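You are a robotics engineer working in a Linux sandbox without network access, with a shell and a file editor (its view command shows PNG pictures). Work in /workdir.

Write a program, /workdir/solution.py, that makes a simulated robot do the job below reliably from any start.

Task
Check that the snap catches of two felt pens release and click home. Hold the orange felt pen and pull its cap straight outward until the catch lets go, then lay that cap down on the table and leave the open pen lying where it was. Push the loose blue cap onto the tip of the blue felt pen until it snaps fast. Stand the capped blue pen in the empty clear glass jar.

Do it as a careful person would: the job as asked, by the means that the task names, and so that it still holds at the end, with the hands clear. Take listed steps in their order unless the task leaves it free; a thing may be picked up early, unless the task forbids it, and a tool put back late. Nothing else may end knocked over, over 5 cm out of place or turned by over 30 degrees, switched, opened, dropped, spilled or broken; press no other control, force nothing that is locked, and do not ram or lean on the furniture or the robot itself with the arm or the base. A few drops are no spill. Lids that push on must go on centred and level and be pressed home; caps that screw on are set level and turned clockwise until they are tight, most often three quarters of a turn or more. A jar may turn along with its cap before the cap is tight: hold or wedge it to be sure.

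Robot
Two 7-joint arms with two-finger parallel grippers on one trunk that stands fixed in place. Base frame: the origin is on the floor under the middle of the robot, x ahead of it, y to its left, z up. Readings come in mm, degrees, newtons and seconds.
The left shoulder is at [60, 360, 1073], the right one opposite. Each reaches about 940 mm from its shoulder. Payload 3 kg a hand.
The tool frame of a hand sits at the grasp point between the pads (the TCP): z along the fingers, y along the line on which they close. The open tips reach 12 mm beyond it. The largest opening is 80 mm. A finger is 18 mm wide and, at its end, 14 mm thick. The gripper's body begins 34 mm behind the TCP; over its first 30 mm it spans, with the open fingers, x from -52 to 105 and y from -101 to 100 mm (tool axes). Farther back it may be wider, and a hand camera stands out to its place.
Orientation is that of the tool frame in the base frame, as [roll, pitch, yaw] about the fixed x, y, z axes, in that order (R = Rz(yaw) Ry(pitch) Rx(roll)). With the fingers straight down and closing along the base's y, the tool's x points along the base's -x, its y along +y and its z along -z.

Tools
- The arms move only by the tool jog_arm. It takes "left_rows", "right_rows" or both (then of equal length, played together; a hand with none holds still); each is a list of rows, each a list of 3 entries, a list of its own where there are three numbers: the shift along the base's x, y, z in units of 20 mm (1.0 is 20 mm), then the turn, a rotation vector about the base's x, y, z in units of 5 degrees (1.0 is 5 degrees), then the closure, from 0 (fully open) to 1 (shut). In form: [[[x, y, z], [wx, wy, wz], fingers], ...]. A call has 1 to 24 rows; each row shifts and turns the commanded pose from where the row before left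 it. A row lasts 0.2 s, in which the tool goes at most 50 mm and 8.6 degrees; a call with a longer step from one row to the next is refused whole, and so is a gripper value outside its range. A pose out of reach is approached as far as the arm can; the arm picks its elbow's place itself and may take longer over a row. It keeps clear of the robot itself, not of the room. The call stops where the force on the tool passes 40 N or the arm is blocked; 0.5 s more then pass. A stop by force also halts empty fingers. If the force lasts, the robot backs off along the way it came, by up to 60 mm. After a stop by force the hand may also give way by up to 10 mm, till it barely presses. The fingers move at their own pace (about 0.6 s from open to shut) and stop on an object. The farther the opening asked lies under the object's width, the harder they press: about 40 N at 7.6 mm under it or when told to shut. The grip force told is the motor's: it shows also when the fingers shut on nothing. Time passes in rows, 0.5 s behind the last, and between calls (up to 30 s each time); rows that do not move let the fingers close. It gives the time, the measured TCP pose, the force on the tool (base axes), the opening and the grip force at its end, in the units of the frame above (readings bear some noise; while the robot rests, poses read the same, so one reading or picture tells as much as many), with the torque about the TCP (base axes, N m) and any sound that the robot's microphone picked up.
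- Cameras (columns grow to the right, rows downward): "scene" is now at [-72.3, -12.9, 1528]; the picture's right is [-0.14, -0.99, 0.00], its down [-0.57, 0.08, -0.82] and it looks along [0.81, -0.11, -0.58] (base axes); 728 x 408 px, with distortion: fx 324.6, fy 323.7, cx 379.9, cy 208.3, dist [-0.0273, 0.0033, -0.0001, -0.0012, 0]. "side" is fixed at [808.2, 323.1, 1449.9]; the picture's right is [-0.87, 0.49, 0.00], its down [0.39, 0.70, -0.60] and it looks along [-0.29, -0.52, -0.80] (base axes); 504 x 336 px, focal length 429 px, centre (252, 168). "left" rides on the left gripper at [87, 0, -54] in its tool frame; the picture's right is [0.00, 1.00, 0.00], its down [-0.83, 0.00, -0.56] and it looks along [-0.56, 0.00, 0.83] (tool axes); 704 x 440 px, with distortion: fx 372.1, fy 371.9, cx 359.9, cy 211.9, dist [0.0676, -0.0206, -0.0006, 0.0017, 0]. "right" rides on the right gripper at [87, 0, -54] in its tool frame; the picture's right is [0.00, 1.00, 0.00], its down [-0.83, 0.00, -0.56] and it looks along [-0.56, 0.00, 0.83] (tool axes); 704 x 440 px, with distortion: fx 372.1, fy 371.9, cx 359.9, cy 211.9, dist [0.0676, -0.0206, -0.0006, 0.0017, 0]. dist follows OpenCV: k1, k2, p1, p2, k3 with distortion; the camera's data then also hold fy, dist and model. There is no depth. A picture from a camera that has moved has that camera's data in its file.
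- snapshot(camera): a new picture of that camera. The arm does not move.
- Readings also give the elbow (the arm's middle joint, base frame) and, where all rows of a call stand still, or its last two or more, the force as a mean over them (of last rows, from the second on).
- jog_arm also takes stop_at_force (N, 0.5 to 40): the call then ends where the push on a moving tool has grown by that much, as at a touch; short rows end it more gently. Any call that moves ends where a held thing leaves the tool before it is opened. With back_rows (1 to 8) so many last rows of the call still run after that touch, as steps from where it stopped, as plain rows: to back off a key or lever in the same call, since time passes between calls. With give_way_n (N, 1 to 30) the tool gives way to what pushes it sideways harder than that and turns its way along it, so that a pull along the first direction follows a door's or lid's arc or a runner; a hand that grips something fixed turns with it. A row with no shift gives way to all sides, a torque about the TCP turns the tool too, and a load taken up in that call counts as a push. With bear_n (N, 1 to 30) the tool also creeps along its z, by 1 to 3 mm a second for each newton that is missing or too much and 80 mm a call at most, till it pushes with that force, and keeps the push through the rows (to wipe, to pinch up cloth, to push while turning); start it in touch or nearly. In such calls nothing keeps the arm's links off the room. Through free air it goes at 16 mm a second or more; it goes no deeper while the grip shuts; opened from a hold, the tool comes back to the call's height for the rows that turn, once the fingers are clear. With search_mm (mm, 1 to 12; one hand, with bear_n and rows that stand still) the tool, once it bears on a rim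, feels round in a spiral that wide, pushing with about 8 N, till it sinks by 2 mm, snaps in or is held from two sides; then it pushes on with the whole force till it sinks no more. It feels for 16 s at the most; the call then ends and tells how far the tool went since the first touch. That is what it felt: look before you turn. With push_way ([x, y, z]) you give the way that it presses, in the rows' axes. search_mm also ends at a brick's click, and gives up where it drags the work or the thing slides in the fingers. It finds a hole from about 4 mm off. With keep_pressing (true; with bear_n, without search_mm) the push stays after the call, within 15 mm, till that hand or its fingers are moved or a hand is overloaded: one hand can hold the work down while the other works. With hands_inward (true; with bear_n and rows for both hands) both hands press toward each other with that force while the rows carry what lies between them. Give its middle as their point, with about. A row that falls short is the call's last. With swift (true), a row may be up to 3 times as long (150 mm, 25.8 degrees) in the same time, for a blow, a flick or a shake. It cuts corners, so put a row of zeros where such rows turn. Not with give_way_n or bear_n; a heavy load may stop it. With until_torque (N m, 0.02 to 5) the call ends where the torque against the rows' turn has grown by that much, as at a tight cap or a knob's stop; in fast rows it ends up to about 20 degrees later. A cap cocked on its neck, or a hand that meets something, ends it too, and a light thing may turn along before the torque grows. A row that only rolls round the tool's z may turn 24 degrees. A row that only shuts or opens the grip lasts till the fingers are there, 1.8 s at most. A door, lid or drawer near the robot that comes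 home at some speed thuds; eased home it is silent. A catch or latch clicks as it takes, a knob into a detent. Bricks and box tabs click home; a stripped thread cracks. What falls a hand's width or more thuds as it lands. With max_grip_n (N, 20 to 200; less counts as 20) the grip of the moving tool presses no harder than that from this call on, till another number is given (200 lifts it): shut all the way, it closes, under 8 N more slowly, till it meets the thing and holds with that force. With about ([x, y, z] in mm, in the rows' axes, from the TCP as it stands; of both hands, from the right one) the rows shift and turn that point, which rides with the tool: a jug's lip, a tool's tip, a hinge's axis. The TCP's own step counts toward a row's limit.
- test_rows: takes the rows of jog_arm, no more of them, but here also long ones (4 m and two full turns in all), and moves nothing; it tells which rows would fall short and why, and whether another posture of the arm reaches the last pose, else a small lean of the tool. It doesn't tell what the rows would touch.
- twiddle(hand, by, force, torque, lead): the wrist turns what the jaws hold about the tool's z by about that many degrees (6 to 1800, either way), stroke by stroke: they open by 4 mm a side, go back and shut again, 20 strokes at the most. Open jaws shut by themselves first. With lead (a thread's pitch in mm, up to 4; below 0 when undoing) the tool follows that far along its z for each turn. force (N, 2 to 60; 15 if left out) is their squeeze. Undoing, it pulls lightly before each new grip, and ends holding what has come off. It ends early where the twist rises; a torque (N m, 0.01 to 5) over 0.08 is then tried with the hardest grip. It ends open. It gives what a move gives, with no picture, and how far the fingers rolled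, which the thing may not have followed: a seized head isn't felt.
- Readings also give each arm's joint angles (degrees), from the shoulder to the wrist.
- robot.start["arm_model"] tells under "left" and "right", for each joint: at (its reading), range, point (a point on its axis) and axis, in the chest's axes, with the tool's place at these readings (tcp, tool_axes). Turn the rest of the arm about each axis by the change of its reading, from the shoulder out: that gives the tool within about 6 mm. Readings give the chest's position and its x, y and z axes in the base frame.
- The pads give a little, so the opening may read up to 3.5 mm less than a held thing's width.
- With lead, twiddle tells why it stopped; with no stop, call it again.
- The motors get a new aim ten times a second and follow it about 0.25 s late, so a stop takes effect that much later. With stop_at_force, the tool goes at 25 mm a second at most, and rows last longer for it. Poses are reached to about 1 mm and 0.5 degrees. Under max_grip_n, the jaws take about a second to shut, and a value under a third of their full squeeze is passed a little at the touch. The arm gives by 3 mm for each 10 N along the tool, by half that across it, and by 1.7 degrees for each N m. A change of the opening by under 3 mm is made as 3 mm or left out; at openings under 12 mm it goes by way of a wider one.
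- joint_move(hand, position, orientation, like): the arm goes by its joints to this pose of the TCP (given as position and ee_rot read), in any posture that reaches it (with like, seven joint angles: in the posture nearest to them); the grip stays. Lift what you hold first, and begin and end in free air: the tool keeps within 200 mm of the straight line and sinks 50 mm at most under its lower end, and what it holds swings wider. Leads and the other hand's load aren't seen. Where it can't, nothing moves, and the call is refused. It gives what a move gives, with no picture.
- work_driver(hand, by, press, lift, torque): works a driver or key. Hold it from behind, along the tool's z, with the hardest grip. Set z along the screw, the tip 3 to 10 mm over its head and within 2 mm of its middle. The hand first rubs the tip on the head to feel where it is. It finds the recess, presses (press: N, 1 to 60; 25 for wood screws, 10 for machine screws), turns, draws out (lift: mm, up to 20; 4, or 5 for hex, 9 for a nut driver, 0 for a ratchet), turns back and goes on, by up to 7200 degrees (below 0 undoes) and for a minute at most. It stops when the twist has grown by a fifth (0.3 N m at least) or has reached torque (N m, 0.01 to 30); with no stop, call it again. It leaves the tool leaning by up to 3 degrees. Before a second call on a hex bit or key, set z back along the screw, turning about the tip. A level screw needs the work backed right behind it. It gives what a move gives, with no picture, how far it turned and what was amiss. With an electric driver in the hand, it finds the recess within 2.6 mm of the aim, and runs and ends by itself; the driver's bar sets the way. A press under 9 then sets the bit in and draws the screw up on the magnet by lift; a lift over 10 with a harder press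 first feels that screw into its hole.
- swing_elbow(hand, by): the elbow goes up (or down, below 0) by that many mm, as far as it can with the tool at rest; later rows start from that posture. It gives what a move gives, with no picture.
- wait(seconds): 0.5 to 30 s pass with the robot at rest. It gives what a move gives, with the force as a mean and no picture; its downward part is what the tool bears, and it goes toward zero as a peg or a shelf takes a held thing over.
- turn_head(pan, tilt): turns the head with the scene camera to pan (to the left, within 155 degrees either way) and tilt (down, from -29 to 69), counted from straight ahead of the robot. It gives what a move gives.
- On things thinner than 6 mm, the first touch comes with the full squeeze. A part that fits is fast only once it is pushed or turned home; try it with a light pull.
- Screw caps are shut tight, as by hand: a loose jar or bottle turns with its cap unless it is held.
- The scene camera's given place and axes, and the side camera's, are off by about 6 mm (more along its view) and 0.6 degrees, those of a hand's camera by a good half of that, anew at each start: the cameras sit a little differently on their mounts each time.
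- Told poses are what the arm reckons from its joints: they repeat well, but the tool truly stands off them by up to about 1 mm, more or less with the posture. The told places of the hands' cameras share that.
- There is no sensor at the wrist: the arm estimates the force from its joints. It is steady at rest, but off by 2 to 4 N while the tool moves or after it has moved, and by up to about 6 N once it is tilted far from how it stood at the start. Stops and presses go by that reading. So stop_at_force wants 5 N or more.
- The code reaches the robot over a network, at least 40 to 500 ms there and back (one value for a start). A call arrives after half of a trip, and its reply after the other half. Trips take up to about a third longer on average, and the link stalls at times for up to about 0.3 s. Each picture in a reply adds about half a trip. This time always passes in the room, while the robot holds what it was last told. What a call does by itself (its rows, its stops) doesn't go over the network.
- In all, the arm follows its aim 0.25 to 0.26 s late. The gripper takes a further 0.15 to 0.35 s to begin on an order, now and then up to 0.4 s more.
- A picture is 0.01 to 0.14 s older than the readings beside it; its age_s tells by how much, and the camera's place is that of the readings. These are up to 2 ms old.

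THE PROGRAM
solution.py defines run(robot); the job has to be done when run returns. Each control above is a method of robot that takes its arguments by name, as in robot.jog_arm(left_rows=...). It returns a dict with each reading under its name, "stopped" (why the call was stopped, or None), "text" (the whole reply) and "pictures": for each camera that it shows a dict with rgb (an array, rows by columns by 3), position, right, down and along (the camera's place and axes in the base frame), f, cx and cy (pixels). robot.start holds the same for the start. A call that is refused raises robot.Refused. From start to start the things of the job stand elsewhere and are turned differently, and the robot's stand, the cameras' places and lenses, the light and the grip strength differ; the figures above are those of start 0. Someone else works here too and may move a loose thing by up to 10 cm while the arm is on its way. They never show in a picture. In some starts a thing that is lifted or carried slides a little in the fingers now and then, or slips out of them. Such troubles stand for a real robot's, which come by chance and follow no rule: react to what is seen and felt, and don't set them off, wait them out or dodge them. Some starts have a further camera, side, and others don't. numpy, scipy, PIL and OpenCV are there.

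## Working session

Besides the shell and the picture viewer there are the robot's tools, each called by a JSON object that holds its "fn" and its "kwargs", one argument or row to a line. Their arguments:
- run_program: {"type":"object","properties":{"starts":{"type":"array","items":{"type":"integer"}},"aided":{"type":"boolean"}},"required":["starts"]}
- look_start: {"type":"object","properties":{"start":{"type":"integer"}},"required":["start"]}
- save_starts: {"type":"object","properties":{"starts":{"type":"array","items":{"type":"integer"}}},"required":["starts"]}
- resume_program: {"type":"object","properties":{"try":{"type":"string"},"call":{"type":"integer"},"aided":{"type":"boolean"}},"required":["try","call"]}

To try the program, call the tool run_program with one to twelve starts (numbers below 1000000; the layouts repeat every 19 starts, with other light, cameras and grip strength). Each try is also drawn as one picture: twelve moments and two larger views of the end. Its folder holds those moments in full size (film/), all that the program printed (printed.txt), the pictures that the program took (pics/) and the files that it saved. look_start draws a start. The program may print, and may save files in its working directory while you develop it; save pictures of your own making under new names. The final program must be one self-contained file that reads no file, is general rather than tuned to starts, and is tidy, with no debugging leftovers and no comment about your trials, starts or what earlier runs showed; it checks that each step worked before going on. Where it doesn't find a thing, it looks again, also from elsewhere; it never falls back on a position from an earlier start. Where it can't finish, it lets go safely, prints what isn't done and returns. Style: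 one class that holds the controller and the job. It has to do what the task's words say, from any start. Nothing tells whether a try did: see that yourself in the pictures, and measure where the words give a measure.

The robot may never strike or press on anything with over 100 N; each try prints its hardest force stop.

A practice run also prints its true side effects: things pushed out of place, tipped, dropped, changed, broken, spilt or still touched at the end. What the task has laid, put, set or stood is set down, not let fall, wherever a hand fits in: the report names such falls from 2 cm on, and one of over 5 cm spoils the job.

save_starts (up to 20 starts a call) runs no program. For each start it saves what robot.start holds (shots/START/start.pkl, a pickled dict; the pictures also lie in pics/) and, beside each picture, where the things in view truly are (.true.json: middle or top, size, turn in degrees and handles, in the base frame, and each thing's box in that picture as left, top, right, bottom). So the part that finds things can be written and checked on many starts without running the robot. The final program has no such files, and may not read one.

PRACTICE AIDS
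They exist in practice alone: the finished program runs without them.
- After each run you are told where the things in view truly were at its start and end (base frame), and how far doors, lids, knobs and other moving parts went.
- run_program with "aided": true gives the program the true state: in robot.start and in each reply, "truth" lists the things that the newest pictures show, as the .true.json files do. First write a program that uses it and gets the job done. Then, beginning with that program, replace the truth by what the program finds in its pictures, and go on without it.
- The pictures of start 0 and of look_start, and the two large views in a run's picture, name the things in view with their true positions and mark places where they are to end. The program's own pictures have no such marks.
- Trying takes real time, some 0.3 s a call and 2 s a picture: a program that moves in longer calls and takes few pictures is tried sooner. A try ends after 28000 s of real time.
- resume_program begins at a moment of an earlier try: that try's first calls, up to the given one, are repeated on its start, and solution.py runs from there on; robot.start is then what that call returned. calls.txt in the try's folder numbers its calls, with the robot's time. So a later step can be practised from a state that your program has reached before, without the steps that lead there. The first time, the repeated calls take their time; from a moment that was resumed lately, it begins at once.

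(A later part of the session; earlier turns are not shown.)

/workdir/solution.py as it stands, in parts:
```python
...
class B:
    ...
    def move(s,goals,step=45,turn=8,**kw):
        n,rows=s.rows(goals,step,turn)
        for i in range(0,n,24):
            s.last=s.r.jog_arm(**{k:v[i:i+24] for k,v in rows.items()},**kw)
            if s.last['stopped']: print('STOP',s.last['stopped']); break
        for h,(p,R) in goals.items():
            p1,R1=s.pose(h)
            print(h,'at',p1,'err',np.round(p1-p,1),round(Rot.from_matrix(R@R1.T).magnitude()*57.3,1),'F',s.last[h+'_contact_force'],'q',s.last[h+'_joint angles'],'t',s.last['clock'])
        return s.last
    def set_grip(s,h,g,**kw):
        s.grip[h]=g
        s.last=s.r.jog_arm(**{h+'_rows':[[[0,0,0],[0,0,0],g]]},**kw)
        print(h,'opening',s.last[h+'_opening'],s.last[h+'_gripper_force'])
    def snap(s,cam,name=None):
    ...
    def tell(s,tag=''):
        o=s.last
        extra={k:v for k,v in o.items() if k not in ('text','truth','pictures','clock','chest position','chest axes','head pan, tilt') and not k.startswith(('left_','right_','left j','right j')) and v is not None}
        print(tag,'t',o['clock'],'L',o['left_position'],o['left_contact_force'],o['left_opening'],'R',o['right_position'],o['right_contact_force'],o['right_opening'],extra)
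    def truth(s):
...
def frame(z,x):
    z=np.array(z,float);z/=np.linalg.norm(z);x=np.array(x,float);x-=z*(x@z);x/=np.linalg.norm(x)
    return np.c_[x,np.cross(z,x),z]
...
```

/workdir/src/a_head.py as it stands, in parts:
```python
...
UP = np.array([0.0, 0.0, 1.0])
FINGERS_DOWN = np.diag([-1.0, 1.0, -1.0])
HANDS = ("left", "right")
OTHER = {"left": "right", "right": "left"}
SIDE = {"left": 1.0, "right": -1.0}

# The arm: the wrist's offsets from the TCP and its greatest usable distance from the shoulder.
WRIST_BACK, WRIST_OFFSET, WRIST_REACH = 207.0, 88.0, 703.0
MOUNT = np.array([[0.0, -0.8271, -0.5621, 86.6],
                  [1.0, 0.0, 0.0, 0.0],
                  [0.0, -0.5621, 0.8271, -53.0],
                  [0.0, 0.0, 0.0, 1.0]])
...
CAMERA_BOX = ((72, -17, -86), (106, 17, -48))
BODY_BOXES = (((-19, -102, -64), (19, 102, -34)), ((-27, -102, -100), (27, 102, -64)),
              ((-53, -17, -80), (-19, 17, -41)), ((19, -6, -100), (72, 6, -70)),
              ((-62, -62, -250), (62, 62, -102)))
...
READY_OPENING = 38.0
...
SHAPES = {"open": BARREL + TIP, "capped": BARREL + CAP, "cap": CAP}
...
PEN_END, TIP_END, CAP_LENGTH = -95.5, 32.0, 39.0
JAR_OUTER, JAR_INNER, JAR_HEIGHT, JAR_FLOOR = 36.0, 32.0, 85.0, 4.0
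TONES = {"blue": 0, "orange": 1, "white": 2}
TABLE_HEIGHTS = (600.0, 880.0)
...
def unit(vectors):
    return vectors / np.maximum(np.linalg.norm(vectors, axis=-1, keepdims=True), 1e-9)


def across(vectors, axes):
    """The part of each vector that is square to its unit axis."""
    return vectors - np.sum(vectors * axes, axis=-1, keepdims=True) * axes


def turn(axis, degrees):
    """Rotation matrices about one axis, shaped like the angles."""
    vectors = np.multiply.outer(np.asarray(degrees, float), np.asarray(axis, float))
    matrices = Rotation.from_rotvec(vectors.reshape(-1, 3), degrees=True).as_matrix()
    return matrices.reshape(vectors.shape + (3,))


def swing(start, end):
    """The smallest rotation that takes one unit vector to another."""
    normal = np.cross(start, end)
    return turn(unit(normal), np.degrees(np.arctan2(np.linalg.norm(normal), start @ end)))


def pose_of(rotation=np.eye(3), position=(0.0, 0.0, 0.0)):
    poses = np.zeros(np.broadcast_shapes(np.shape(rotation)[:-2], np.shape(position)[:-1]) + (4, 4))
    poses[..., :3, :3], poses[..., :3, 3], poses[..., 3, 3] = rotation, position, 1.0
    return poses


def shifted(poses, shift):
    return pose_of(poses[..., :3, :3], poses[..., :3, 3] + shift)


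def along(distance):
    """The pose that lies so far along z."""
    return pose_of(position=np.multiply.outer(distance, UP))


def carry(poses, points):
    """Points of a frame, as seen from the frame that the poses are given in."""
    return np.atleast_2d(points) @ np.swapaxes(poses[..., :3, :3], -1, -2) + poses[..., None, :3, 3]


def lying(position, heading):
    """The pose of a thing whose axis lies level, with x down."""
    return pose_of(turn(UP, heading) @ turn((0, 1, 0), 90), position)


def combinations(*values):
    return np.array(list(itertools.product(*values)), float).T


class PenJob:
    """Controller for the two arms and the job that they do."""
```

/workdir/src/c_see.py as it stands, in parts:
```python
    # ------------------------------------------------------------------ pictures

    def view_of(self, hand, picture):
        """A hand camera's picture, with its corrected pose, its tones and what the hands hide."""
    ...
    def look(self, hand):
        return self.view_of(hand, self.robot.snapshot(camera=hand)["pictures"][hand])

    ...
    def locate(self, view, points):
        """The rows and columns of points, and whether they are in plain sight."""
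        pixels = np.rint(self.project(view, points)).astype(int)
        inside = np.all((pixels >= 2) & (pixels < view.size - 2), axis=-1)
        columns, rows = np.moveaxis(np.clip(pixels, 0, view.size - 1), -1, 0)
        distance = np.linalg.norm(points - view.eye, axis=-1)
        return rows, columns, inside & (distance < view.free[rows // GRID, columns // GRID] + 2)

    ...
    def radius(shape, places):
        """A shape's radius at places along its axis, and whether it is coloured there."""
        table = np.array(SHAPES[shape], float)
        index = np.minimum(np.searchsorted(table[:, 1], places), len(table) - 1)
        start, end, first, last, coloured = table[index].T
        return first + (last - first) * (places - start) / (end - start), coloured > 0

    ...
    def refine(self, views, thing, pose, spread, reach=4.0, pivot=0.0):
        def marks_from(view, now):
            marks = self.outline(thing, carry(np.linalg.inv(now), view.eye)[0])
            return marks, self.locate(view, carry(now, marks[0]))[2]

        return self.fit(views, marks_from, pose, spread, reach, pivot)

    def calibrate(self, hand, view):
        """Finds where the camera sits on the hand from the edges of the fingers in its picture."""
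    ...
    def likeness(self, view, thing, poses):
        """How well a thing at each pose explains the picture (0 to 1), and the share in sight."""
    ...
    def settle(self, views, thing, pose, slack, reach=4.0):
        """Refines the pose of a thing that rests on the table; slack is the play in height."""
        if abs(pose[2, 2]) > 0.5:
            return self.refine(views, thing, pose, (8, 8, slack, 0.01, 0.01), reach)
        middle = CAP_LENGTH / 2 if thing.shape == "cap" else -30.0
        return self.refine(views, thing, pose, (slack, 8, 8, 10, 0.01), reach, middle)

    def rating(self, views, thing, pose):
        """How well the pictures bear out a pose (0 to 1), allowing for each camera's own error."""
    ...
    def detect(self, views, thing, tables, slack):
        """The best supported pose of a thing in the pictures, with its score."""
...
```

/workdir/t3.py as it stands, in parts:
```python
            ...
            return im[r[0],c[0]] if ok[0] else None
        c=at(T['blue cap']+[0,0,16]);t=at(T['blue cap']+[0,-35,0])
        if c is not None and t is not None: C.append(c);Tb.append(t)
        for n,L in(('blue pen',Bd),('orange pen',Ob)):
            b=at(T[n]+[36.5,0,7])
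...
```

View /workdir/m.png

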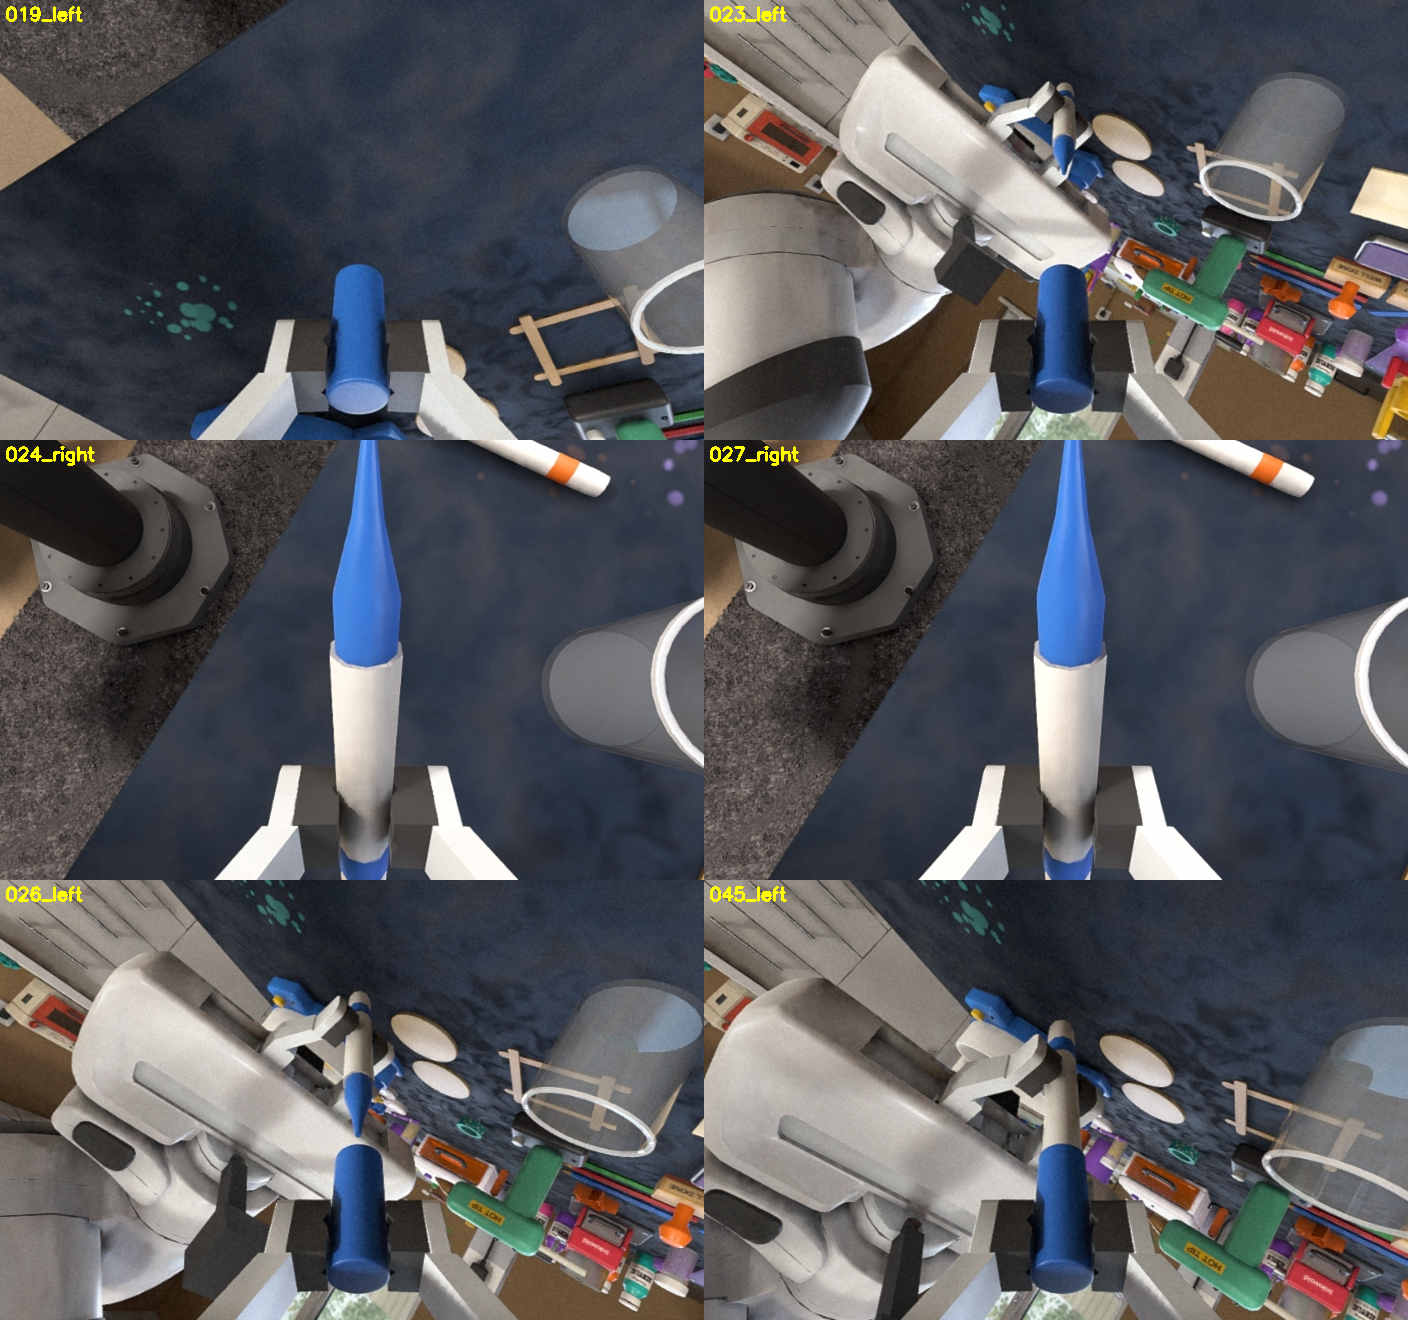

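```bash
cd /workdir; python3 - <<'E'
s=open('src/a_head.py').read()
s=s.replace('''# The arm: the wrist's offsets from the TCP and its greatest usable distance from the shoulder.
WRIST_BACK, WRIST_OFFSET, WRIST_REACH = 207.0, 88.0, 703.0
''','''# The arm: the wrist's offsets from the TCP and its greatest usable distance from the shoulder.
WRIST_BACK, WRIST_OFFSET, WRIST_REACH = 207.0, 88.0, 705.0
# The pose of a hand's camera in the tool frame.
''')
s=s.replace('''TONES = {''','''
# Ways to hold a thing: places on its axis, the best of them, leans and the best lean.
# Lean 0 takes it from the side, lean 90 end-on from the cap's closed end.
HOLDS = {"barrel": (range(-82, -11, 7), -40, range(-30, 31, 10), 0),
         "side": ((17, 21, 25, 29), 23, range(-20, 31, 10), 0),
         "end": ((28,), 28, range(40, 91, 10), 90)}
TOUCH, PRESS_LIMIT = 7.0, 33.0
SETBACKS = 14

# Where the hands look from: ahead of the middle of the work, to their side, up, and tipped back.
VANTAGES = ((-110, 130, 260, 0), (0, 170, 300, 0), (-150, 260, 300, 20), (-40, 300, 340, 10),
            (-260, 130, 300, 20))
TONES = {''')
s=s.replace('''class PenJob:''','''def leg(start, end):
    """The shift and the rotation vector that lead from one pose to another."""
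    rotation = Rotation.from_matrix(end[:3, :3] @ start[:3, :3].T)
    return np.concatenate([end[:3, 3] - start[:3, 3], rotation.as_rotvec(degrees=True)])


def follow(pose, legs):
    """Closely spaced poses along legs."""
    poses = [pose]
    for shift, twist in np.reshape(legs, (-1, 2, 3)):
        count = int(max(np.linalg.norm(shift) / 12, np.linalg.norm(twist) / 5)) + 1
        shares = np.linspace(0, 1, count + 1)[1:]
        poses.extend(pose_of(turn(twist, shares) @ poses[-1][:3, :3],
                             poses[-1][:3, 3] + np.outer(shares, shift)))
    return np.array(poses)


def sphere_gap(poses, boxes, spheres):
    """The least gap between boxes that ride on each pose and fixed spheres."""
    local, gaps = carry(np.linalg.inv(poses), spheres[:, :3]), np.inf
    for low, high in boxes:
        outside = np.maximum(np.maximum(low - local, local - high), 0)
        distances = np.linalg.norm(outside, axis=-1) - spheres[:, 3]
        gaps = np.minimum(gaps, distances.min(axis=-1, initial=np.inf))
    return gaps


def box_gap(poses, boxes, fixed):
    """A lower bound of the gap between boxes that ride on each pose and fixed boxes."""
    own = np.swapaxes(poses[..., :3, :3], -1, -2)
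    crossed = unit(np.cross(np.eye(3)[:, None], own[..., None, :, :])).reshape(own.shape[:-2] + (9, 3))
    axes = np.swapaxes(np.concatenate([np.broadcast_to(np.eye(3), own.shape), own, crossed], -2), -1, -2)
    centres = carry(poses, boxes.mean(axis=1)) @ axes
    extents = (boxes[:, 1] - boxes[:, 0]) / 2 @ np.abs(own @ axes)
    gaps = np.inf
    for low, high in fixed:
        apart = np.abs(centres - ((high + low) / 2 @ axes)[..., None, :]) - extents
        apart -= ((high - low) / 2 @ np.abs(axes))[..., None, :]
        gaps = np.minimum(gaps, apart.max(axis=-1).min(axis=-1))
    return gaps


class PenJob:''')
open('src/a_head.py','w').write(s)
E
cat > src/b_init.py <<'E'

    def __init__(self, robot):
        self.robot = robot
        self.pose, self.reading, self.sounds = {}, None, ""
        self.note(robot.start)
        chest = pose_of(np.transpose(robot.start["chest axes"]), robot.start["chest position"])
        self.shoulder = {hand: carry(chest, robot.start["arm_model"][hand]["point"][1])[0]
                         for hand in HANDS}
        self.closure = {hand: max(0.0, 1 - self.opening(hand) / 80) for hand in HANDS}
        self.mount = dict.fromkeys(HANDS, MOUNT)
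        self.load = dict.fromkeys(HANDS)
        self.random = np.random.default_rng(0)
        self.table = min(self.pose[hand][2, 3] for hand in HANDS) - 150
        self.middle = self.home = None
        self.views = []
        self.things = {
            name: SimpleNamespace(name=name, colour=colour, shape=shape, pose=None, hold=None,
                                  found=False, placed=False)
            for name, colour, shape in (("orange pen", "orange", "capped"), ("blue pen", "blue", "open"),
                                        ("orange cap", "orange", "cap"), ("blue cap", "blue", "cap"),
                                        ("jar", "white", "jar"))}

    # ------------------------------------------------------------------ what is known

    def note(self, reading):
        self.reading = reading
        self.sounds += str(reading.get("heard") or "")
        for hand in HANDS:
            rotation = Rotation.from_euler("xyz", reading[f"{hand}_ee_rot"], degrees=True)
            self.pose[hand] = pose_of(rotation.as_matrix(), reading[f"{hand}_position"])

    def opening(self, hand):
        return self.reading[f"{hand}_opening"]

    def holder(self, thing):
        return next((hand for hand in HANDS if self.load[hand] is thing), None)

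    def held_pose(self, hand):
        return self.pose[hand] @ np.linalg.inv(self.load[hand].hold)

    def resting(self):
        """The things that are neither in a hand nor part of a capped pen."""
        return [thing for thing in self.things.values() if not self.holder(thing)
                and (thing.shape != "cap" or self.things[f"{thing.colour} pen"].shape == "open")]

    @staticmethod
    def boxes(opening):
        """The hand's boxes: the camera first, the two fingertips last."""
        fingers = [np.sort((np.array(box) + (0, opening / 2, 0)) * (1, side, 1), axis=0)
                   for box in FINGER_BOXES for side in (1, -1)]
        return np.array([CAMERA_BOX, *BODY_BOXES, *fingers], float)

    def spheres(self, thing, pose):
        """A thing as spheres: x, y, z and radius."""
        if thing.shape == "jar":
            ring = turn(UP, np.arange(0, 360, 10))[..., 0] * (JAR_OUTER - 2)
            points = np.vstack([ring + height * UP for height in (8, 33, 58, JAR_HEIGHT - 2)])
            return np.column_stack([carry(pose, points), np.full(len(points), 2.5)])
        stretches = SHAPES[thing.shape]
        places = np.arange(stretches[0][0] + 5, stretches[-1][1] - 2, 6.0)
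        return np.column_stack([carry(pose, np.outer(places, UP)), self.radius(thing.shape, places)[0]])

    def cargo(self, hand):
        """The spheres of what a hand holds, in its tool frame."""
        thing = self.load[hand]
        return self.spheres(thing, np.linalg.inv(thing.hold)) if thing else np.empty((0, 4))

E
cat > src/d_move.py <<'E'
    # ------------------------------------------------------------------ judging poses

    def wrist(self, hand, poses):
        """The wrist's distance from the shoulder, its bend, and its roll from the range's middle."""
        x, z = poses[..., :3, 0], poses[..., :3, 2]
        arm = poses[..., :3, 3] - WRIST_BACK * z - self.shoulder[hand]
        arm = arm - WRIST_OFFSET * unit(across(arm, z))
        forearm = unit(unit(arm) - 0.25 * UP)
        zero = -across(forearm, z)
        roll = np.arctan2(np.sum(np.cross(zero, x) * z, axis=-1), np.sum(zero * x, axis=-1))
        return (np.linalg.norm(arm, axis=-1),
                np.degrees(np.arccos(np.clip(np.sum(forearm * z, axis=-1), -1, 1))),
                (225 - SIDE[hand] * np.degrees(roll)) % 360 - 180)

    def strain(self, hand, poses):
        """How awkward each pose is for the arm; infinite where it is out of reach."""
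        distance, bend, roll = self.wrist(hand, poses)
        lean = np.degrees(np.arccos(np.clip(-poses[..., 2, 2], -1, 1)))
        excess = ((distance - 640) / 45, (330 - distance) / 50, (np.abs(roll) - 90) / 35,
                  (40 - bend) / 15, lean / 45, (lean - 55) / 12)
        cost = sum(np.maximum(each, 0) ** 2 for each in excess)
        return np.where((distance < WRIST_REACH) & (np.abs(roll) < 155), cost, np.inf)

    def apart(self, hand, relative, opening):
        """The gap between the hands and their loads, for this hand's poses in the other's frame."""
        own, theirs = self.boxes(opening), self.boxes(self.opening(OTHER[hand]))
        return np.minimum.reduce([box_gap(relative, own, theirs),
                                  sphere_gap(relative, own, self.cargo(OTHER[hand])),
                                  sphere_gap(np.linalg.inv(relative), theirs, self.cargo(hand))])

    def room(self, hand, poses, opening):
        """The gap that a hand and its load leave to the table's things and the hand to the table."""
        boxes, cargo = self.boxes(opening), self.cargo(hand)
        obstacles = np.vstack([np.empty((0, 4))] + [self.spheres(thing, thing.pose)
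                                                    for thing in self.resting() if thing.found])
        tilt = poses[..., None, 2, :3]
        lowest = np.minimum(tilt * boxes[:, 0], tilt * boxes[:, 1]).sum(axis=-1)
        lowest[..., -4:] += 12  # the fingers are meant to come down to the table
        gaps = np.minimum(lowest.min(axis=-1) + poses[..., 2, 3] - self.table,
                          sphere_gap(poses, boxes, obstacles))
        for sphere in cargo[::2]:
            distances = np.linalg.norm(carry(poses, sphere[:3]) - obstacles[:, :3], axis=-1)
            gaps = np.minimum(gaps, (distances - obstacles[:, 3]).min(axis=-1, initial=np.inf) - sphere[3])
        return gaps

    def clearance(self, hand, poses, opening):
        relative = np.linalg.inv(self.pose[OTHER[hand]]) @ poses
        return np.minimum(self.room(hand, poses, opening), self.apart(hand, relative, opening))

    @staticmethod
    def tightness(gaps):
        """The cost of passing something so closely."""
        return np.where(gaps > 6, (np.maximum(22 - gaps, 0) / 8) ** 2, np.inf)

    def path_costs(self, hand, paths, gauge):
        """The cost of short paths of poses by the arm's strain and by the gaps that a gauge finds."""
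        costs = self.strain(hand, paths).max(axis=-1)
        usable = np.isfinite(costs)
        costs[usable] += self.tightness(gauge(hand, paths[usable], READY_OPENING).min(axis=-1))
        return costs

    # ------------------------------------------------------------------ moving

    def row(self, hand, step):
        return [(step[:3] / 20).tolist(), (step[3:] / 5).tolist(), self.closure[hand]]

    def command(self, control, **arguments):
        try:
            return control(**arguments)
        except self.robot.Refused as refusal:
            raise RuntimeError(f"a call was refused: {refusal}") from refusal

    def drive(self, hand, legs, pace=40.0, **options):
        """Moves a hand along legs, pace mm to a row. Returns whether an expected touch ended it."""
        rows = []
        for step in legs:
            count = int(max(np.linalg.norm(step[:3]) / pace, np.linalg.norm(step[3:]) / 8)) + 1
            rows += [self.row(hand, np.zeros(6))] * bool(rows) + [self.row(hand, step / count)] * count
        for first in range(0, len(rows), 24):
            self.note(self.command(self.robot.jog_arm, **{f"{hand}_rows": rows[first:first + 24]},
                                   **options))
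            self.check_loads()
            if self.reading["stopped"]:
                if "stop_at_force" not in options:
                    raise RuntimeError(f"the {hand} arm stopped: {self.reading['stopped']}")
                return True
        return False

    def check_loads(self):
        for hand, thing in self.load.items():
            if thing and not 9 < self.opening(hand) < 20:
                thing.pose, thing.found, self.load[hand] = self.held_pose(hand), False, None
                raise RuntimeError(f"the {thing.name} slipped out of the {hand} hand")

    def move(self, hand, pose, **options):
        return self.drive(hand, [leg(self.pose[hand], pose)], **options)

    def shift(self, hand, shift, **options):
        return self.drive(hand, [np.concatenate([shift, np.zeros(3)])], **options)

    def set_fingers(self, hand, opening):
        closure = 1 - opening / 80
        if closure != self.closure[hand]:
            self.closure[hand] = closure
            self.drive(hand, [np.zeros(6)])

    def reachable(self, hand, legs):
        reply = self.command(self.robot.test_rows, **{f"{hand}_rows": [self.row(hand, step)
                                                                       for step in legs]})
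        return "every row is in reach" in reply["text"]

    def is_clear(self, hand, legs):
        """Whether a way keeps off everything and leaves the wrist within its range of roll."""
        poses = follow(self.pose[hand], legs)
        if np.abs(np.diff(self.wrist(hand, poses)[2])).max() > 150:
            return False
        gaps = self.clearance(hand, poses, self.opening(hand))
        if self.load[hand]:
            heights = carry(poses, self.cargo(hand)[:, :3])[..., 2].min(axis=-1) - self.table
            gaps = np.minimum(gaps, heights - 10)
        ends = [gaps[end] - 2 + 0.2 * np.linalg.norm(poses[:, :3, 3] - poses[end, :3, 3], axis=1)
                for end in (0, -1)]
        return np.all(gaps >= np.minimum(np.minimum(*ends), 20))

    def route(self, hand, path):
        """Legs to a path's first pose, from where the arm can follow the rest of it; else None."""
        start, goal = self.pose[hand], path[0]
        rest = [leg(*pair) for pair in zip(path, path[1:])]
        tests = 0
        for rise, outward in ((None, 0), (0, 0), (60, 0), (0, 120), (60, 120), (140, 0), (140, 200)):
            stops = [start, goal]
            if rise is not None:
                top = max(start[2, 3], goal[2, 3]) + rise
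                stops[1:1] = [shifted(stop, (0, SIDE[hand] * outward, top - stop[2, 3]))
                              for stop in stops]
            legs = np.array([leg(*pair) for pair in zip(stops, stops[1:])])
            ways, angle = [legs], np.linalg.norm(legs[len(legs) // 2, 3:])
            if angle > 50:
                ways.append(legs.copy())
                ways[1][len(legs) // 2, 3:] *= 1 - 360 / angle
            for way in ways:
                way = [step for step in way if np.abs(step).max() > 0.5] or [way[0]]
                if tests < 3 and self.is_clear(hand, way):
                    tests += 1
                    if self.reachable(hand, way + rest):
                        return way
        return None

    def travel(self, hand, paths, costs, purpose):
        """Takes a hand to the start of the cheapest path that it can follow; returns its index."""
        costs = costs.copy()
        for _ in range(10):
            best = int(np.argmin(costs))
            if not np.isfinite(costs[best]):
                break
            legs = self.route(hand, paths[best])
            if legs is not None:
                self.drive(hand, legs)
                return best
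            costs += 3 * (np.abs(paths[:, 0, :3, :3] - paths[best, 0, :3, :3]).max(axis=(1, 2)) < 0.3)
            costs[best] = np.inf
        raise RuntimeError(f"the {hand} hand found no way {purpose}")

    def go_near(self, hand, position, tip=0.0):
        """Takes a hand, fingers down or tipped back, to a free place at or near a position."""
        back, out, up, yaw = combinations((0, 60, 120, 200), (0, 70), (0, 60, 130), (0, -30, 30))
        poses = pose_of(turn(UP, yaw) @ turn((0, 1, 0), tip) @ FINGERS_DOWN,
                        position + np.column_stack([-back, SIDE[hand] * out, up]))
        costs = self.path_costs(hand, poses[:, None], self.clearance)
        self.travel(hand, poses[:, None], costs + (back + out + up + np.abs(yaw)) / 25, "to a free place")

    def make_way(self, hand, spot):
        """Moves a hand aside unless it is well clear of a spot where the other one is to work."""
        if SIDE[hand] * (self.pose[hand][1, 3] - spot[1]) < 250 or self.pose[hand][2, 2] > -0.7:
            self.go_near(hand, np.array([self.middle[0] - 20, spot[1] + SIDE[hand] * 290,
                                         self.table + (90 if self.load[hand] else 180)]))

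E
cat > src/e_hands.py <<'E'
    # ------------------------------------------------------------------ keeping track of things

    def find_table(self):
        """Sweeps the hands over their reach till a pen shows; its size tells the table's height."""
        height = max(self.pose[hand][2, 3] for hand in HANDS) + 40
        for stop in (None, (430, 170, 25), (620, 170, 10), (430, 430, 25), (620, 430, 10)):
            views = []
            for hand in HANDS:
                if stop:
                    self.go_near(hand, np.array([stop[0], SIDE[hand] * stop[1], height]), stop[2])
                self.calibrate(hand, self.look(hand))
                views.append(self.look(hand))
            for pen in (self.things["orange pen"], self.things["blue pen"]):
                score, pose = self.detect(views, pen, np.arange(*TABLE_HEIGHTS, 22.0), 30)
                if score > 0.75:
                    self.table = pose[2, 3] - 7
                    self.middle = carry(pose, -32 * UP)[0] - 7 * UP
                    self.middle[1] -= np.clip(self.middle[1], -150, 150)
                    return
        raise RuntimeError("no felt pen is in sight")

    def survey(self):
        """Finds everything that rests on the table, looking from as many places as it takes."""
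        self.views = []
        for thing in self.resting():
            thing.found = thing.found and thing.shape == "jar"
        missing = [thing for thing in self.resting() if not self.in_jar(thing)]
        for ahead, out, up, tip in VANTAGES:
            for hand in HANDS:
                offset = np.array([ahead, SIDE[hand] * out, up]) + self.random.uniform(-15, 15, 3)
                self.go_near(hand, self.middle + offset, tip)
                self.views.append(self.look(hand))
            for thing in list(missing):
                if self.search(thing):
                    missing.remove(thing)
            if not missing:
                return
        for thing in missing:
            thing.found = False

    def search(self, thing):
        score, pose = self.detect(self.views[-4:], thing, [self.table], 4)
        if score > 0.62:
            thing.pose, thing.found = self.settle(self.views[-4:], thing, pose, 4)[0], True
        return score > 0.62

    def confirm(self, hand, thing):
        """Looks closely at a thing on the table, and at the jar if it is in sight."""
        view, jar = self.look(hand), self.things["jar"]
        pose, _ = self.settle([view], thing, thing.pose, 6, reach=9)
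        pose, _ = self.settle([view], thing, pose, 3)
        if self.rating([view], thing, pose) < 0.5:
            thing.found = False
            raise RuntimeError(f"the {thing.name} is not where it was")
        thing.pose = pose
        if thing.shape in ("open", "capped"):
            self.table = self.middle[2] = pose[2, 3] - (7.7 if thing.shape == "capped" else 7.0)
            for other in self.resting():
                if other.found and other is not thing and not self.in_jar(other):
                    other.pose[2, 3] = self.table + 7.5 * (abs(other.pose[2, 2]) < 0.5)
        if thing is not jar and jar.found:
            pose, _ = self.settle([view], jar, jar.pose, 1, reach=8)
            if self.rating([view], jar, pose) > 0.5:
                jar.pose = pose

    def inspect_load(self, hand, views):
        """Measures how a thing sits in the fingers, where it may have slid or swung."""
        thing = self.load[hand]
        x, z, swung = combinations(range(-18, 19, 3), range(-9, 10, 3), range(-30, 31, 6))
        slips = pose_of(turn((0, 1, 0), swung), np.column_stack([x, 0 * x, z]))
        poses = self.pose[hand] @ slips @ np.linalg.inv(thing.hold)
        scores = sum(np.prod(self.likeness(view, thing, poses), axis=0) for view in views)
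        scores = scores / max(scores.max(), 1e-6) - (np.hypot(x, z) + np.abs(swung) / 2) / 150
        pinch, best = thing.hold[2, 3], (0.0, None)
        for pose in (self.held_pose(hand), *poses[np.argsort(-scores)[:3]]):
            pose, _ = self.refine(views, thing, pose, (3, 0.6, 4, 0.6, 5), pivot=pinch)
            pose, support = self.refine(views, thing, pose, (2, 0.3, 2, 0.3, 3), 1.0, pinch)
            if support > best[0] + 0.04:
                best = support, pose
        if best[0] < 0.45:
            raise RuntimeError(f"the {thing.name} can't be made out in the {hand} hand")
        thing.hold = np.linalg.inv(best[1]) @ self.pose[hand]

    # ------------------------------------------------------------------ taking and leaving things

    @staticmethod
    def holds(kind, rolls):
        """Tool poses in a thing's frame, the rolls about its axis that go with them, and their costs."""
        places, best_place, leans, best_lean = HOLDS[kind]
        place, lean, flip, roll = combinations(places, leans, (180, 0), rolls)
        angle = np.radians(lean)
        depth = 2 + 0 * lean if kind == "end" else 12 - (5.2 - 8.5 * np.abs(np.sin(angle))) / np.cos(angle)
        holds = along(place) @ pose_of(turn((0, 1, 0), lean + 90) @ turn(UP, flip)) @ along(-depth)
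        costs = ((place - best_place) / 20) ** 2 + ((lean - best_lean) / (45 if kind == "end" else 14)) ** 2
        return holds, pose_of(turn(UP, roll)), costs + (flip == 0) * (kind == "barrel")

    def errand_costs(self, hand, holds, goals):
        """What it costs to bring a thing, held in each way, to the best of some poses."""
        if goals is None:
            return 0.0
        poses, costs = goals
        return np.minimum((self.strain(hand, poses @ holds[:, None]) + costs).min(axis=1), 25)

    def grasps(self, hand, thing, goals=None):
        """Ways for a hand to take a thing off the table: holds, tool poses in its frame, costs."""
        if not thing.found:
            raise RuntimeError(f"the {thing.name} was not found")
        if abs(thing.pose[2, 2]) > 0.5:
            holds, rolls, costs = self.holds("end", range(0, 360, 15))
        else:
            holds, rolls, costs = self.holds("side" if thing.shape == "cap" else "barrel", [0])
        paths = (thing.pose @ rolls @ holds)[:, None] @ along([-100.0, -45.0, -20.0, 0.0])
        costs = costs + self.path_costs(hand, paths, self.room) + self.errand_costs(hand, holds, goals)
        return holds, rolls @ holds, costs

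    def grasp_cost(self, hand, thing, goals=None):
        if self.holder(thing):
            return 0.0 if self.load[hand] is thing else 15.0
        return np.inf if self.load[hand] else self.grasps(hand, thing, goals)[2].min()

    def pick(self, hand, thing, goals=None):
        self.make_way(OTHER[hand], thing.pose[:3, 3])
        self.set_fingers(hand, READY_OPENING)
        for heights in ([-100.0, -45.0, 0.0], [-45.0, 0.0]):
            holds, tools, costs = self.grasps(hand, thing, goals)
            paths = (thing.pose @ tools)[:, None] @ along(heights)
            detour = np.abs(paths[:, 0, :3, :3] - self.pose[hand][:3, :3]).max(axis=(1, 2))
            best = self.travel(hand, paths, costs + 0.5 * detour, f"to the {thing.name}")
            self.confirm(hand, thing)
        self.seize(hand, thing, thing.pose @ tools[best])
        if thing.name == "orange pen" and self.home is None:
            self.home = thing.pose
        thing.hold, thing.placed, self.load[hand] = holds[best], False, thing
        self.shift(hand, 45 * UP, pace=15)
        self.inspect_load(hand, [self.look(hand)])

    def seize(self, hand, thing, pose):
        """Closes in on a thing with care and shuts the fingers on it."""
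        self.move(hand, pose @ along(-40.0))
        if self.move(hand, pose, pace=4, stop_at_force=TOUCH + 2):
            if np.linalg.norm(self.pose[hand][:3, 3] - pose[:3, 3]) > 5:
                raise RuntimeError(f"the {hand} hand met something short of the {thing.name}")
            self.shift(hand, -1.2 * pose[:3, 2])
        self.set_fingers(hand, 0.0)
        if not 9 < self.opening(hand) < 20:
            raise RuntimeError(f"the {hand} hand missed the {thing.name}")

    def let_go(self, hand, distance=60.0):
        self.load[hand] = None
        self.set_fingers(hand, READY_OPENING)
        self.move(hand, self.pose[hand] @ along(-distance), pace=15)

    def approach(self, hand, goals, heights):
        """Carries a load to above the best of some poses; returns that pose."""
        thing, (poses, costs) = self.load[hand], goals
        tools = poses @ thing.hold
        paths = shifted(tools[:, None], np.outer(heights, UP))
        costs = costs + self.path_costs(hand, paths, self.room)
        self.make_way(OTHER[hand], tools[np.argmin(costs), :3, 3])
        return poses[self.travel(hand, paths, costs, f"to set the {thing.name} down")]

    def lower(self, hand, pose):
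        """Lowers a load till it is felt to stand at a pose, and lets it go."""
        thing = self.load[hand]
        goal = pose @ thing.hold
        touched = (self.move(hand, shifted(goal, 5 * UP), pace=4, stop_at_force=TOUCH)
                   or self.move(hand, shifted(goal, -7 * UP), pace=1.2, stop_at_force=TOUCH))
        if self.pose[hand][2, 3] > goal[2, 3] + 6 or not touched and goal[2, 3] > self.table + 60:
            self.shift(hand, 30 * UP, pace=10)
            raise RuntimeError(f"the {thing.name} did not come to rest at the right height")
        thing.pose, thing.found = pose, True
        self.let_go(hand)

    def put_down(self, hand, goals):
        thing = self.load[hand]
        pose = self.approach(hand, goals, (45.0, 20.0, 0.0))
        self.inspect_load(hand, [self.look(hand)])
        self.move(hand, shifted(pose @ thing.hold, 30 * UP))
        self.lower(hand, pose)
        self.confirm(hand, thing)

    def free_spots(self, thing, anchor):
        """Resting poses on bare table near a point, toward the middle of the work, with costs."""
        x, y = combinations(range(-60, 61, 20), range(-160, 161, 20))
        points = np.column_stack([anchor[0] + x, anchor[1] + y, np.full(len(x), self.table)])
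        way = unit((self.middle - anchor) * (1, 1, 0) + (0, 1e-3, 0))
        costs = np.hypot(x, y) / 80 + (np.linalg.norm(across(points - anchor, way), axis=1) / 40) ** 2
        patch = np.vstack([turn(UP, np.arange(0, 360, 30))[..., 0] * radius for radius in (10, 22, 34)])
        clutter = np.ones(len(points))
        for view in self.views:
            rows, columns, seen = self.locate(view, points[:, None] + patch)
            shade = view.tones[TONES["white"], rows, columns]
            odd = np.abs(shade - np.median(shade, axis=1, keepdims=True)) > 30
            clutter = np.minimum(clutter, (odd | ~seen).mean(axis=1))
        costs = costs + 10 * clutter
        pen = self.things["orange pen"]
        if self.home is not None and thing is not pen:
            reserved = self.spheres(pen, self.home)[:, :2]
            costs[np.linalg.norm(points[:, None, :2] - reserved, axis=-1).min(axis=1) < 55] = np.inf
        index, heading = combinations(np.argsort(costs)[:24], range(0, 360, 30))
        points, costs, stretches = points[index.astype(int)], costs[index.astype(int)], SHAPES[thing.shape]
        flat = lying(points + 7.5 * UP, heading) @ along(-(stretches[0][0] + stretches[-1][1]) / 2)
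        upright = pose_of(turn(UP, heading), points) @ along(-stretches[0][0])
        return np.concatenate([flat, upright]), np.concatenate([costs, costs + 20])

    # ------------------------------------------------------------------ working with both hands

    def meet(self, hand, paths, costs, also=None):
        """Presents a hand's load to the other hand and brings that one to the start of a path.

        paths: for each choice, the other tool's poses in the frame of the load. also: poses in that
        frame that only have to be clear of the first hand. Returns the index of the choice.
        """
        thing, other = self.load[hand], OTHER[hand]
        opening = self.opening(other) if self.load[other] else READY_OPENING
        every = paths if also is None else np.concatenate([paths, also], axis=1)
        costs = costs + self.tightness(self.apart(other, np.linalg.inv(thing.hold) @ every,
                                                  opening).min(axis=1) + 3)
        choices = np.argsort(costs)[:120]
        station = self.middle + (-10, 0, 130)
        samples = self.random.normal(size=(1500, 6)) * (50, 70, 20, 30, 30, 90)
        for spread in (0.35, 0.15, 0.0):
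            tilt = Rotation.from_rotvec(samples[:, 3:] * (1, 1, 0), degrees=True).as_matrix()
            poses = pose_of(tilt @ turn(UP, samples[:, 5]) @ FINGERS_DOWN) @ np.linalg.inv(thing.hold)
            poses[:, :3, 3] = station + samples[:, :3]
            partner = self.strain(other, poses[:, None, None] @ paths[choices][:, [0, -1]]).max(axis=-1)
            partner += costs[choices]
            totals = (partner.min(axis=1) + self.strain(hand, poses @ thing.hold)
                      + np.sum((samples[:, :3] / (70, 110, 35)) ** 2, axis=1))
            keep = np.argsort(totals)[:150]
            poses, totals, best = poses[keep], totals[keep], choices[partner.argmin(axis=1)[keep]]
            gaps = np.minimum(self.room(hand, poses @ thing.hold, READY_OPENING),
                              self.room(other, poses[:, None] @ paths[best], opening).min(axis=1))
            totals += self.tightness(gaps - 12)
            samples = np.repeat(samples[keep][np.argsort(totals)[:20]], 40, axis=0)
            samples += spread * self.random.normal(size=samples.shape) * (50, 70, 20, 30, 30, 60)
        self.make_way(other, poses[np.argmin(totals), :3, 3])
        self.travel(hand, (poses @ thing.hold)[:, None], totals, "to meet the other")
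        if not self.load[other]:
            self.set_fingers(other, READY_OPENING)
        paths = self.held_pose(hand) @ paths
        return self.travel(other, paths, costs + self.path_costs(other, paths, self.room),
                           f"to the {thing.name}")

    def join_hands(self, hand, kind, goals=None, pull=0.0):
        """The empty hand takes hold of what the given hand holds; returns its hold on that."""
        thing, other = self.load[hand], OTHER[hand]
        holds, rolls, costs = self.holds(kind, range(0, 360, 15))
        tools = rolls @ holds
        paths = np.concatenate([tools[:, None] @ along([-55.0, -25.0, 0.0]),
                                (along(pull) @ tools)[:, None]], axis=1)
        parting = shifted(tools[:, None], np.outer((0, 0) if pull else (30, 60), thing.hold[:3, 2]))
        best = self.meet(hand, paths, costs + self.errand_costs(other, holds, goals), parting)
        planned = self.held_pose(hand)
        self.inspect_load(hand, [self.look(hand), self.look(other)])
        pose = self.held_pose(hand)
        if np.abs(leg(planned, pose)).max() > 15:
            raise RuntimeError(f"the {thing.name} has shifted in the {hand} hand")
        self.seize(other, thing, pose @ tools[best])
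        return holds[best]

    def hand_over(self, thing, kind, goals=None):
        hand = self.holder(thing)
        thing.hold = self.join_hands(hand, kind, goals)
        self.load[OTHER[hand]] = thing
        self.let_go(hand)
        self.inspect_load(OTHER[hand], [self.look(OTHER[hand]), self.look(hand)])

    def fetch(self, thing, goals=None):
        """Takes a thing up with the hand that suits, unless it is held; returns that hand."""
        if not self.holder(thing):
            costs = {hand: self.grasp_cost(hand, thing, goals) for hand in HANDS}
            self.pick(min((hand for hand in HANDS if not self.load[hand]), key=costs.get), thing, goals)
        return self.holder(thing)

    def can_place(self, thing, goals):
        tools = goals[0] @ thing.hold
        return np.isfinite(self.path_costs(self.holder(thing), tools[:, None], self.room) + goals[1]).any()

E
cat > src/f_job.py <<'E'
    # ------------------------------------------------------------------ the job

    def pull_cap_off(self):
        pen, cap = self.things["orange pen"], self.things["orange cap"]
        hand = self.fetch(pen)
        other = OTHER[hand]
        cap.hold = self.join_hands(hand, "side", pull=60.0)
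        axis, self.sounds = self.held_pose(hand)[:3, 2], ""
        self.shift(other, 40 * axis, pace=2.5)
        pen.shape, self.load[other] = "open", cap
        self.shift(other, 20 * axis, pace=10)
        views = [self.look(hand), self.look(other)]
        if "pop" not in self.sounds and self.rating(views, pen, self.held_pose(hand)) < 0.5:
            raise RuntimeError("the orange cap did not come off")
        self.inspect_load(other, views)

    def home_poses(self):
        """The orange pen's own place, then places close by."""
        side, ahead = combinations((0, -8, 8, -16, 16), (0, -10, 10, -20, 20))
        poses = self.home @ pose_of(position=np.column_stack([0 * side, side, ahead]))
        poses[:, 2, 3] = self.table + 7
        return poses, (side ** 2 + ahead ** 2) / 60

    def lay_orange_parts(self):
        pen, cap = self.things["orange pen"], self.things["orange cap"]
        for thing in sorted((cap, pen), key=lambda each: not self.holder(each)):
            if not thing.placed:
                goals = (self.home_poses() if thing is pen
                         else self.free_spots(cap, carry(self.home, -32 * UP)[0]))
                self.fetch(thing, goals)
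                if thing is pen and not self.can_place(pen, goals):
                    self.hand_over(pen, "barrel", goals)
                self.put_down(self.holder(thing), goals)
                thing.placed = True

    def jar_poses(self):
        """Poses of the capped pen standing in the jar, upright or nearly, with their costs."""
        jar = self.things["jar"]
        if not jar.found:
            raise RuntimeError("the jar was not found")
        roll, tilt = combinations(range(0, 360, 10), (0, -12, 12))
        turned = pose_of(turn(UP, roll) @ turn((0, 1, 0), tilt))
        return (jar.pose @ along(JAR_HEIGHT / 2) @ turned
                @ along(JAR_FLOOR - PEN_END - JAR_HEIGHT / 2)), 5.0 * (tilt != 0)

    def take_blue_parts(self):
        """Gets the pen into one hand and the cap into the other; returns the hand with the pen."""
        pen, cap = self.things["blue pen"], self.things["blue cap"]
        goals = self.jar_poses() if self.things["jar"].found else None
        direct = {hand: self.grasp_cost(hand, pen) for hand in HANDS}
        hand = self.holder(pen) or min(HANDS, key=lambda each: self.grasp_cost(OTHER[each], cap, goals)
                                       + min(direct[each], direct[OTHER[each]] + 15))
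        if not self.holder(pen):
            self.pick(hand if np.isfinite(direct[hand]) else OTHER[hand], pen)
        if self.load[hand] is not pen:
            self.hand_over(pen, "barrel")
        if not self.holder(cap):
            if not np.isfinite(self.grasp_cost(OTHER[hand], cap, goals)):
                self.hand_over(pen, "barrel")
            self.fetch(cap, goals)
        return self.holder(pen)

    def push_cap_on(self):
        pen, cap = self.things["blue pen"], self.things["blue cap"]
        hand = self.take_blue_parts()
        other = OTHER[hand]
        tools = pose_of(turn(UP, np.arange(0, 360, 10))) @ cap.hold
        paths = along([TIP_END + 25, TIP_END, 15.0, -3.0]) @ tools[:, None]
        parting = shifted(tools[:, None], np.outer((30, 60), pen.hold[:3, 2]))
        self.meet(hand, paths, np.zeros(len(tools)), parting)
        for gap in (TIP_END + 8, TIP_END + 3):
            views = [self.look(hand), self.look(other)]
            self.inspect_load(hand, views)
            self.inspect_load(other, views)
            target, mouth = self.held_pose(hand), self.held_pose(other)
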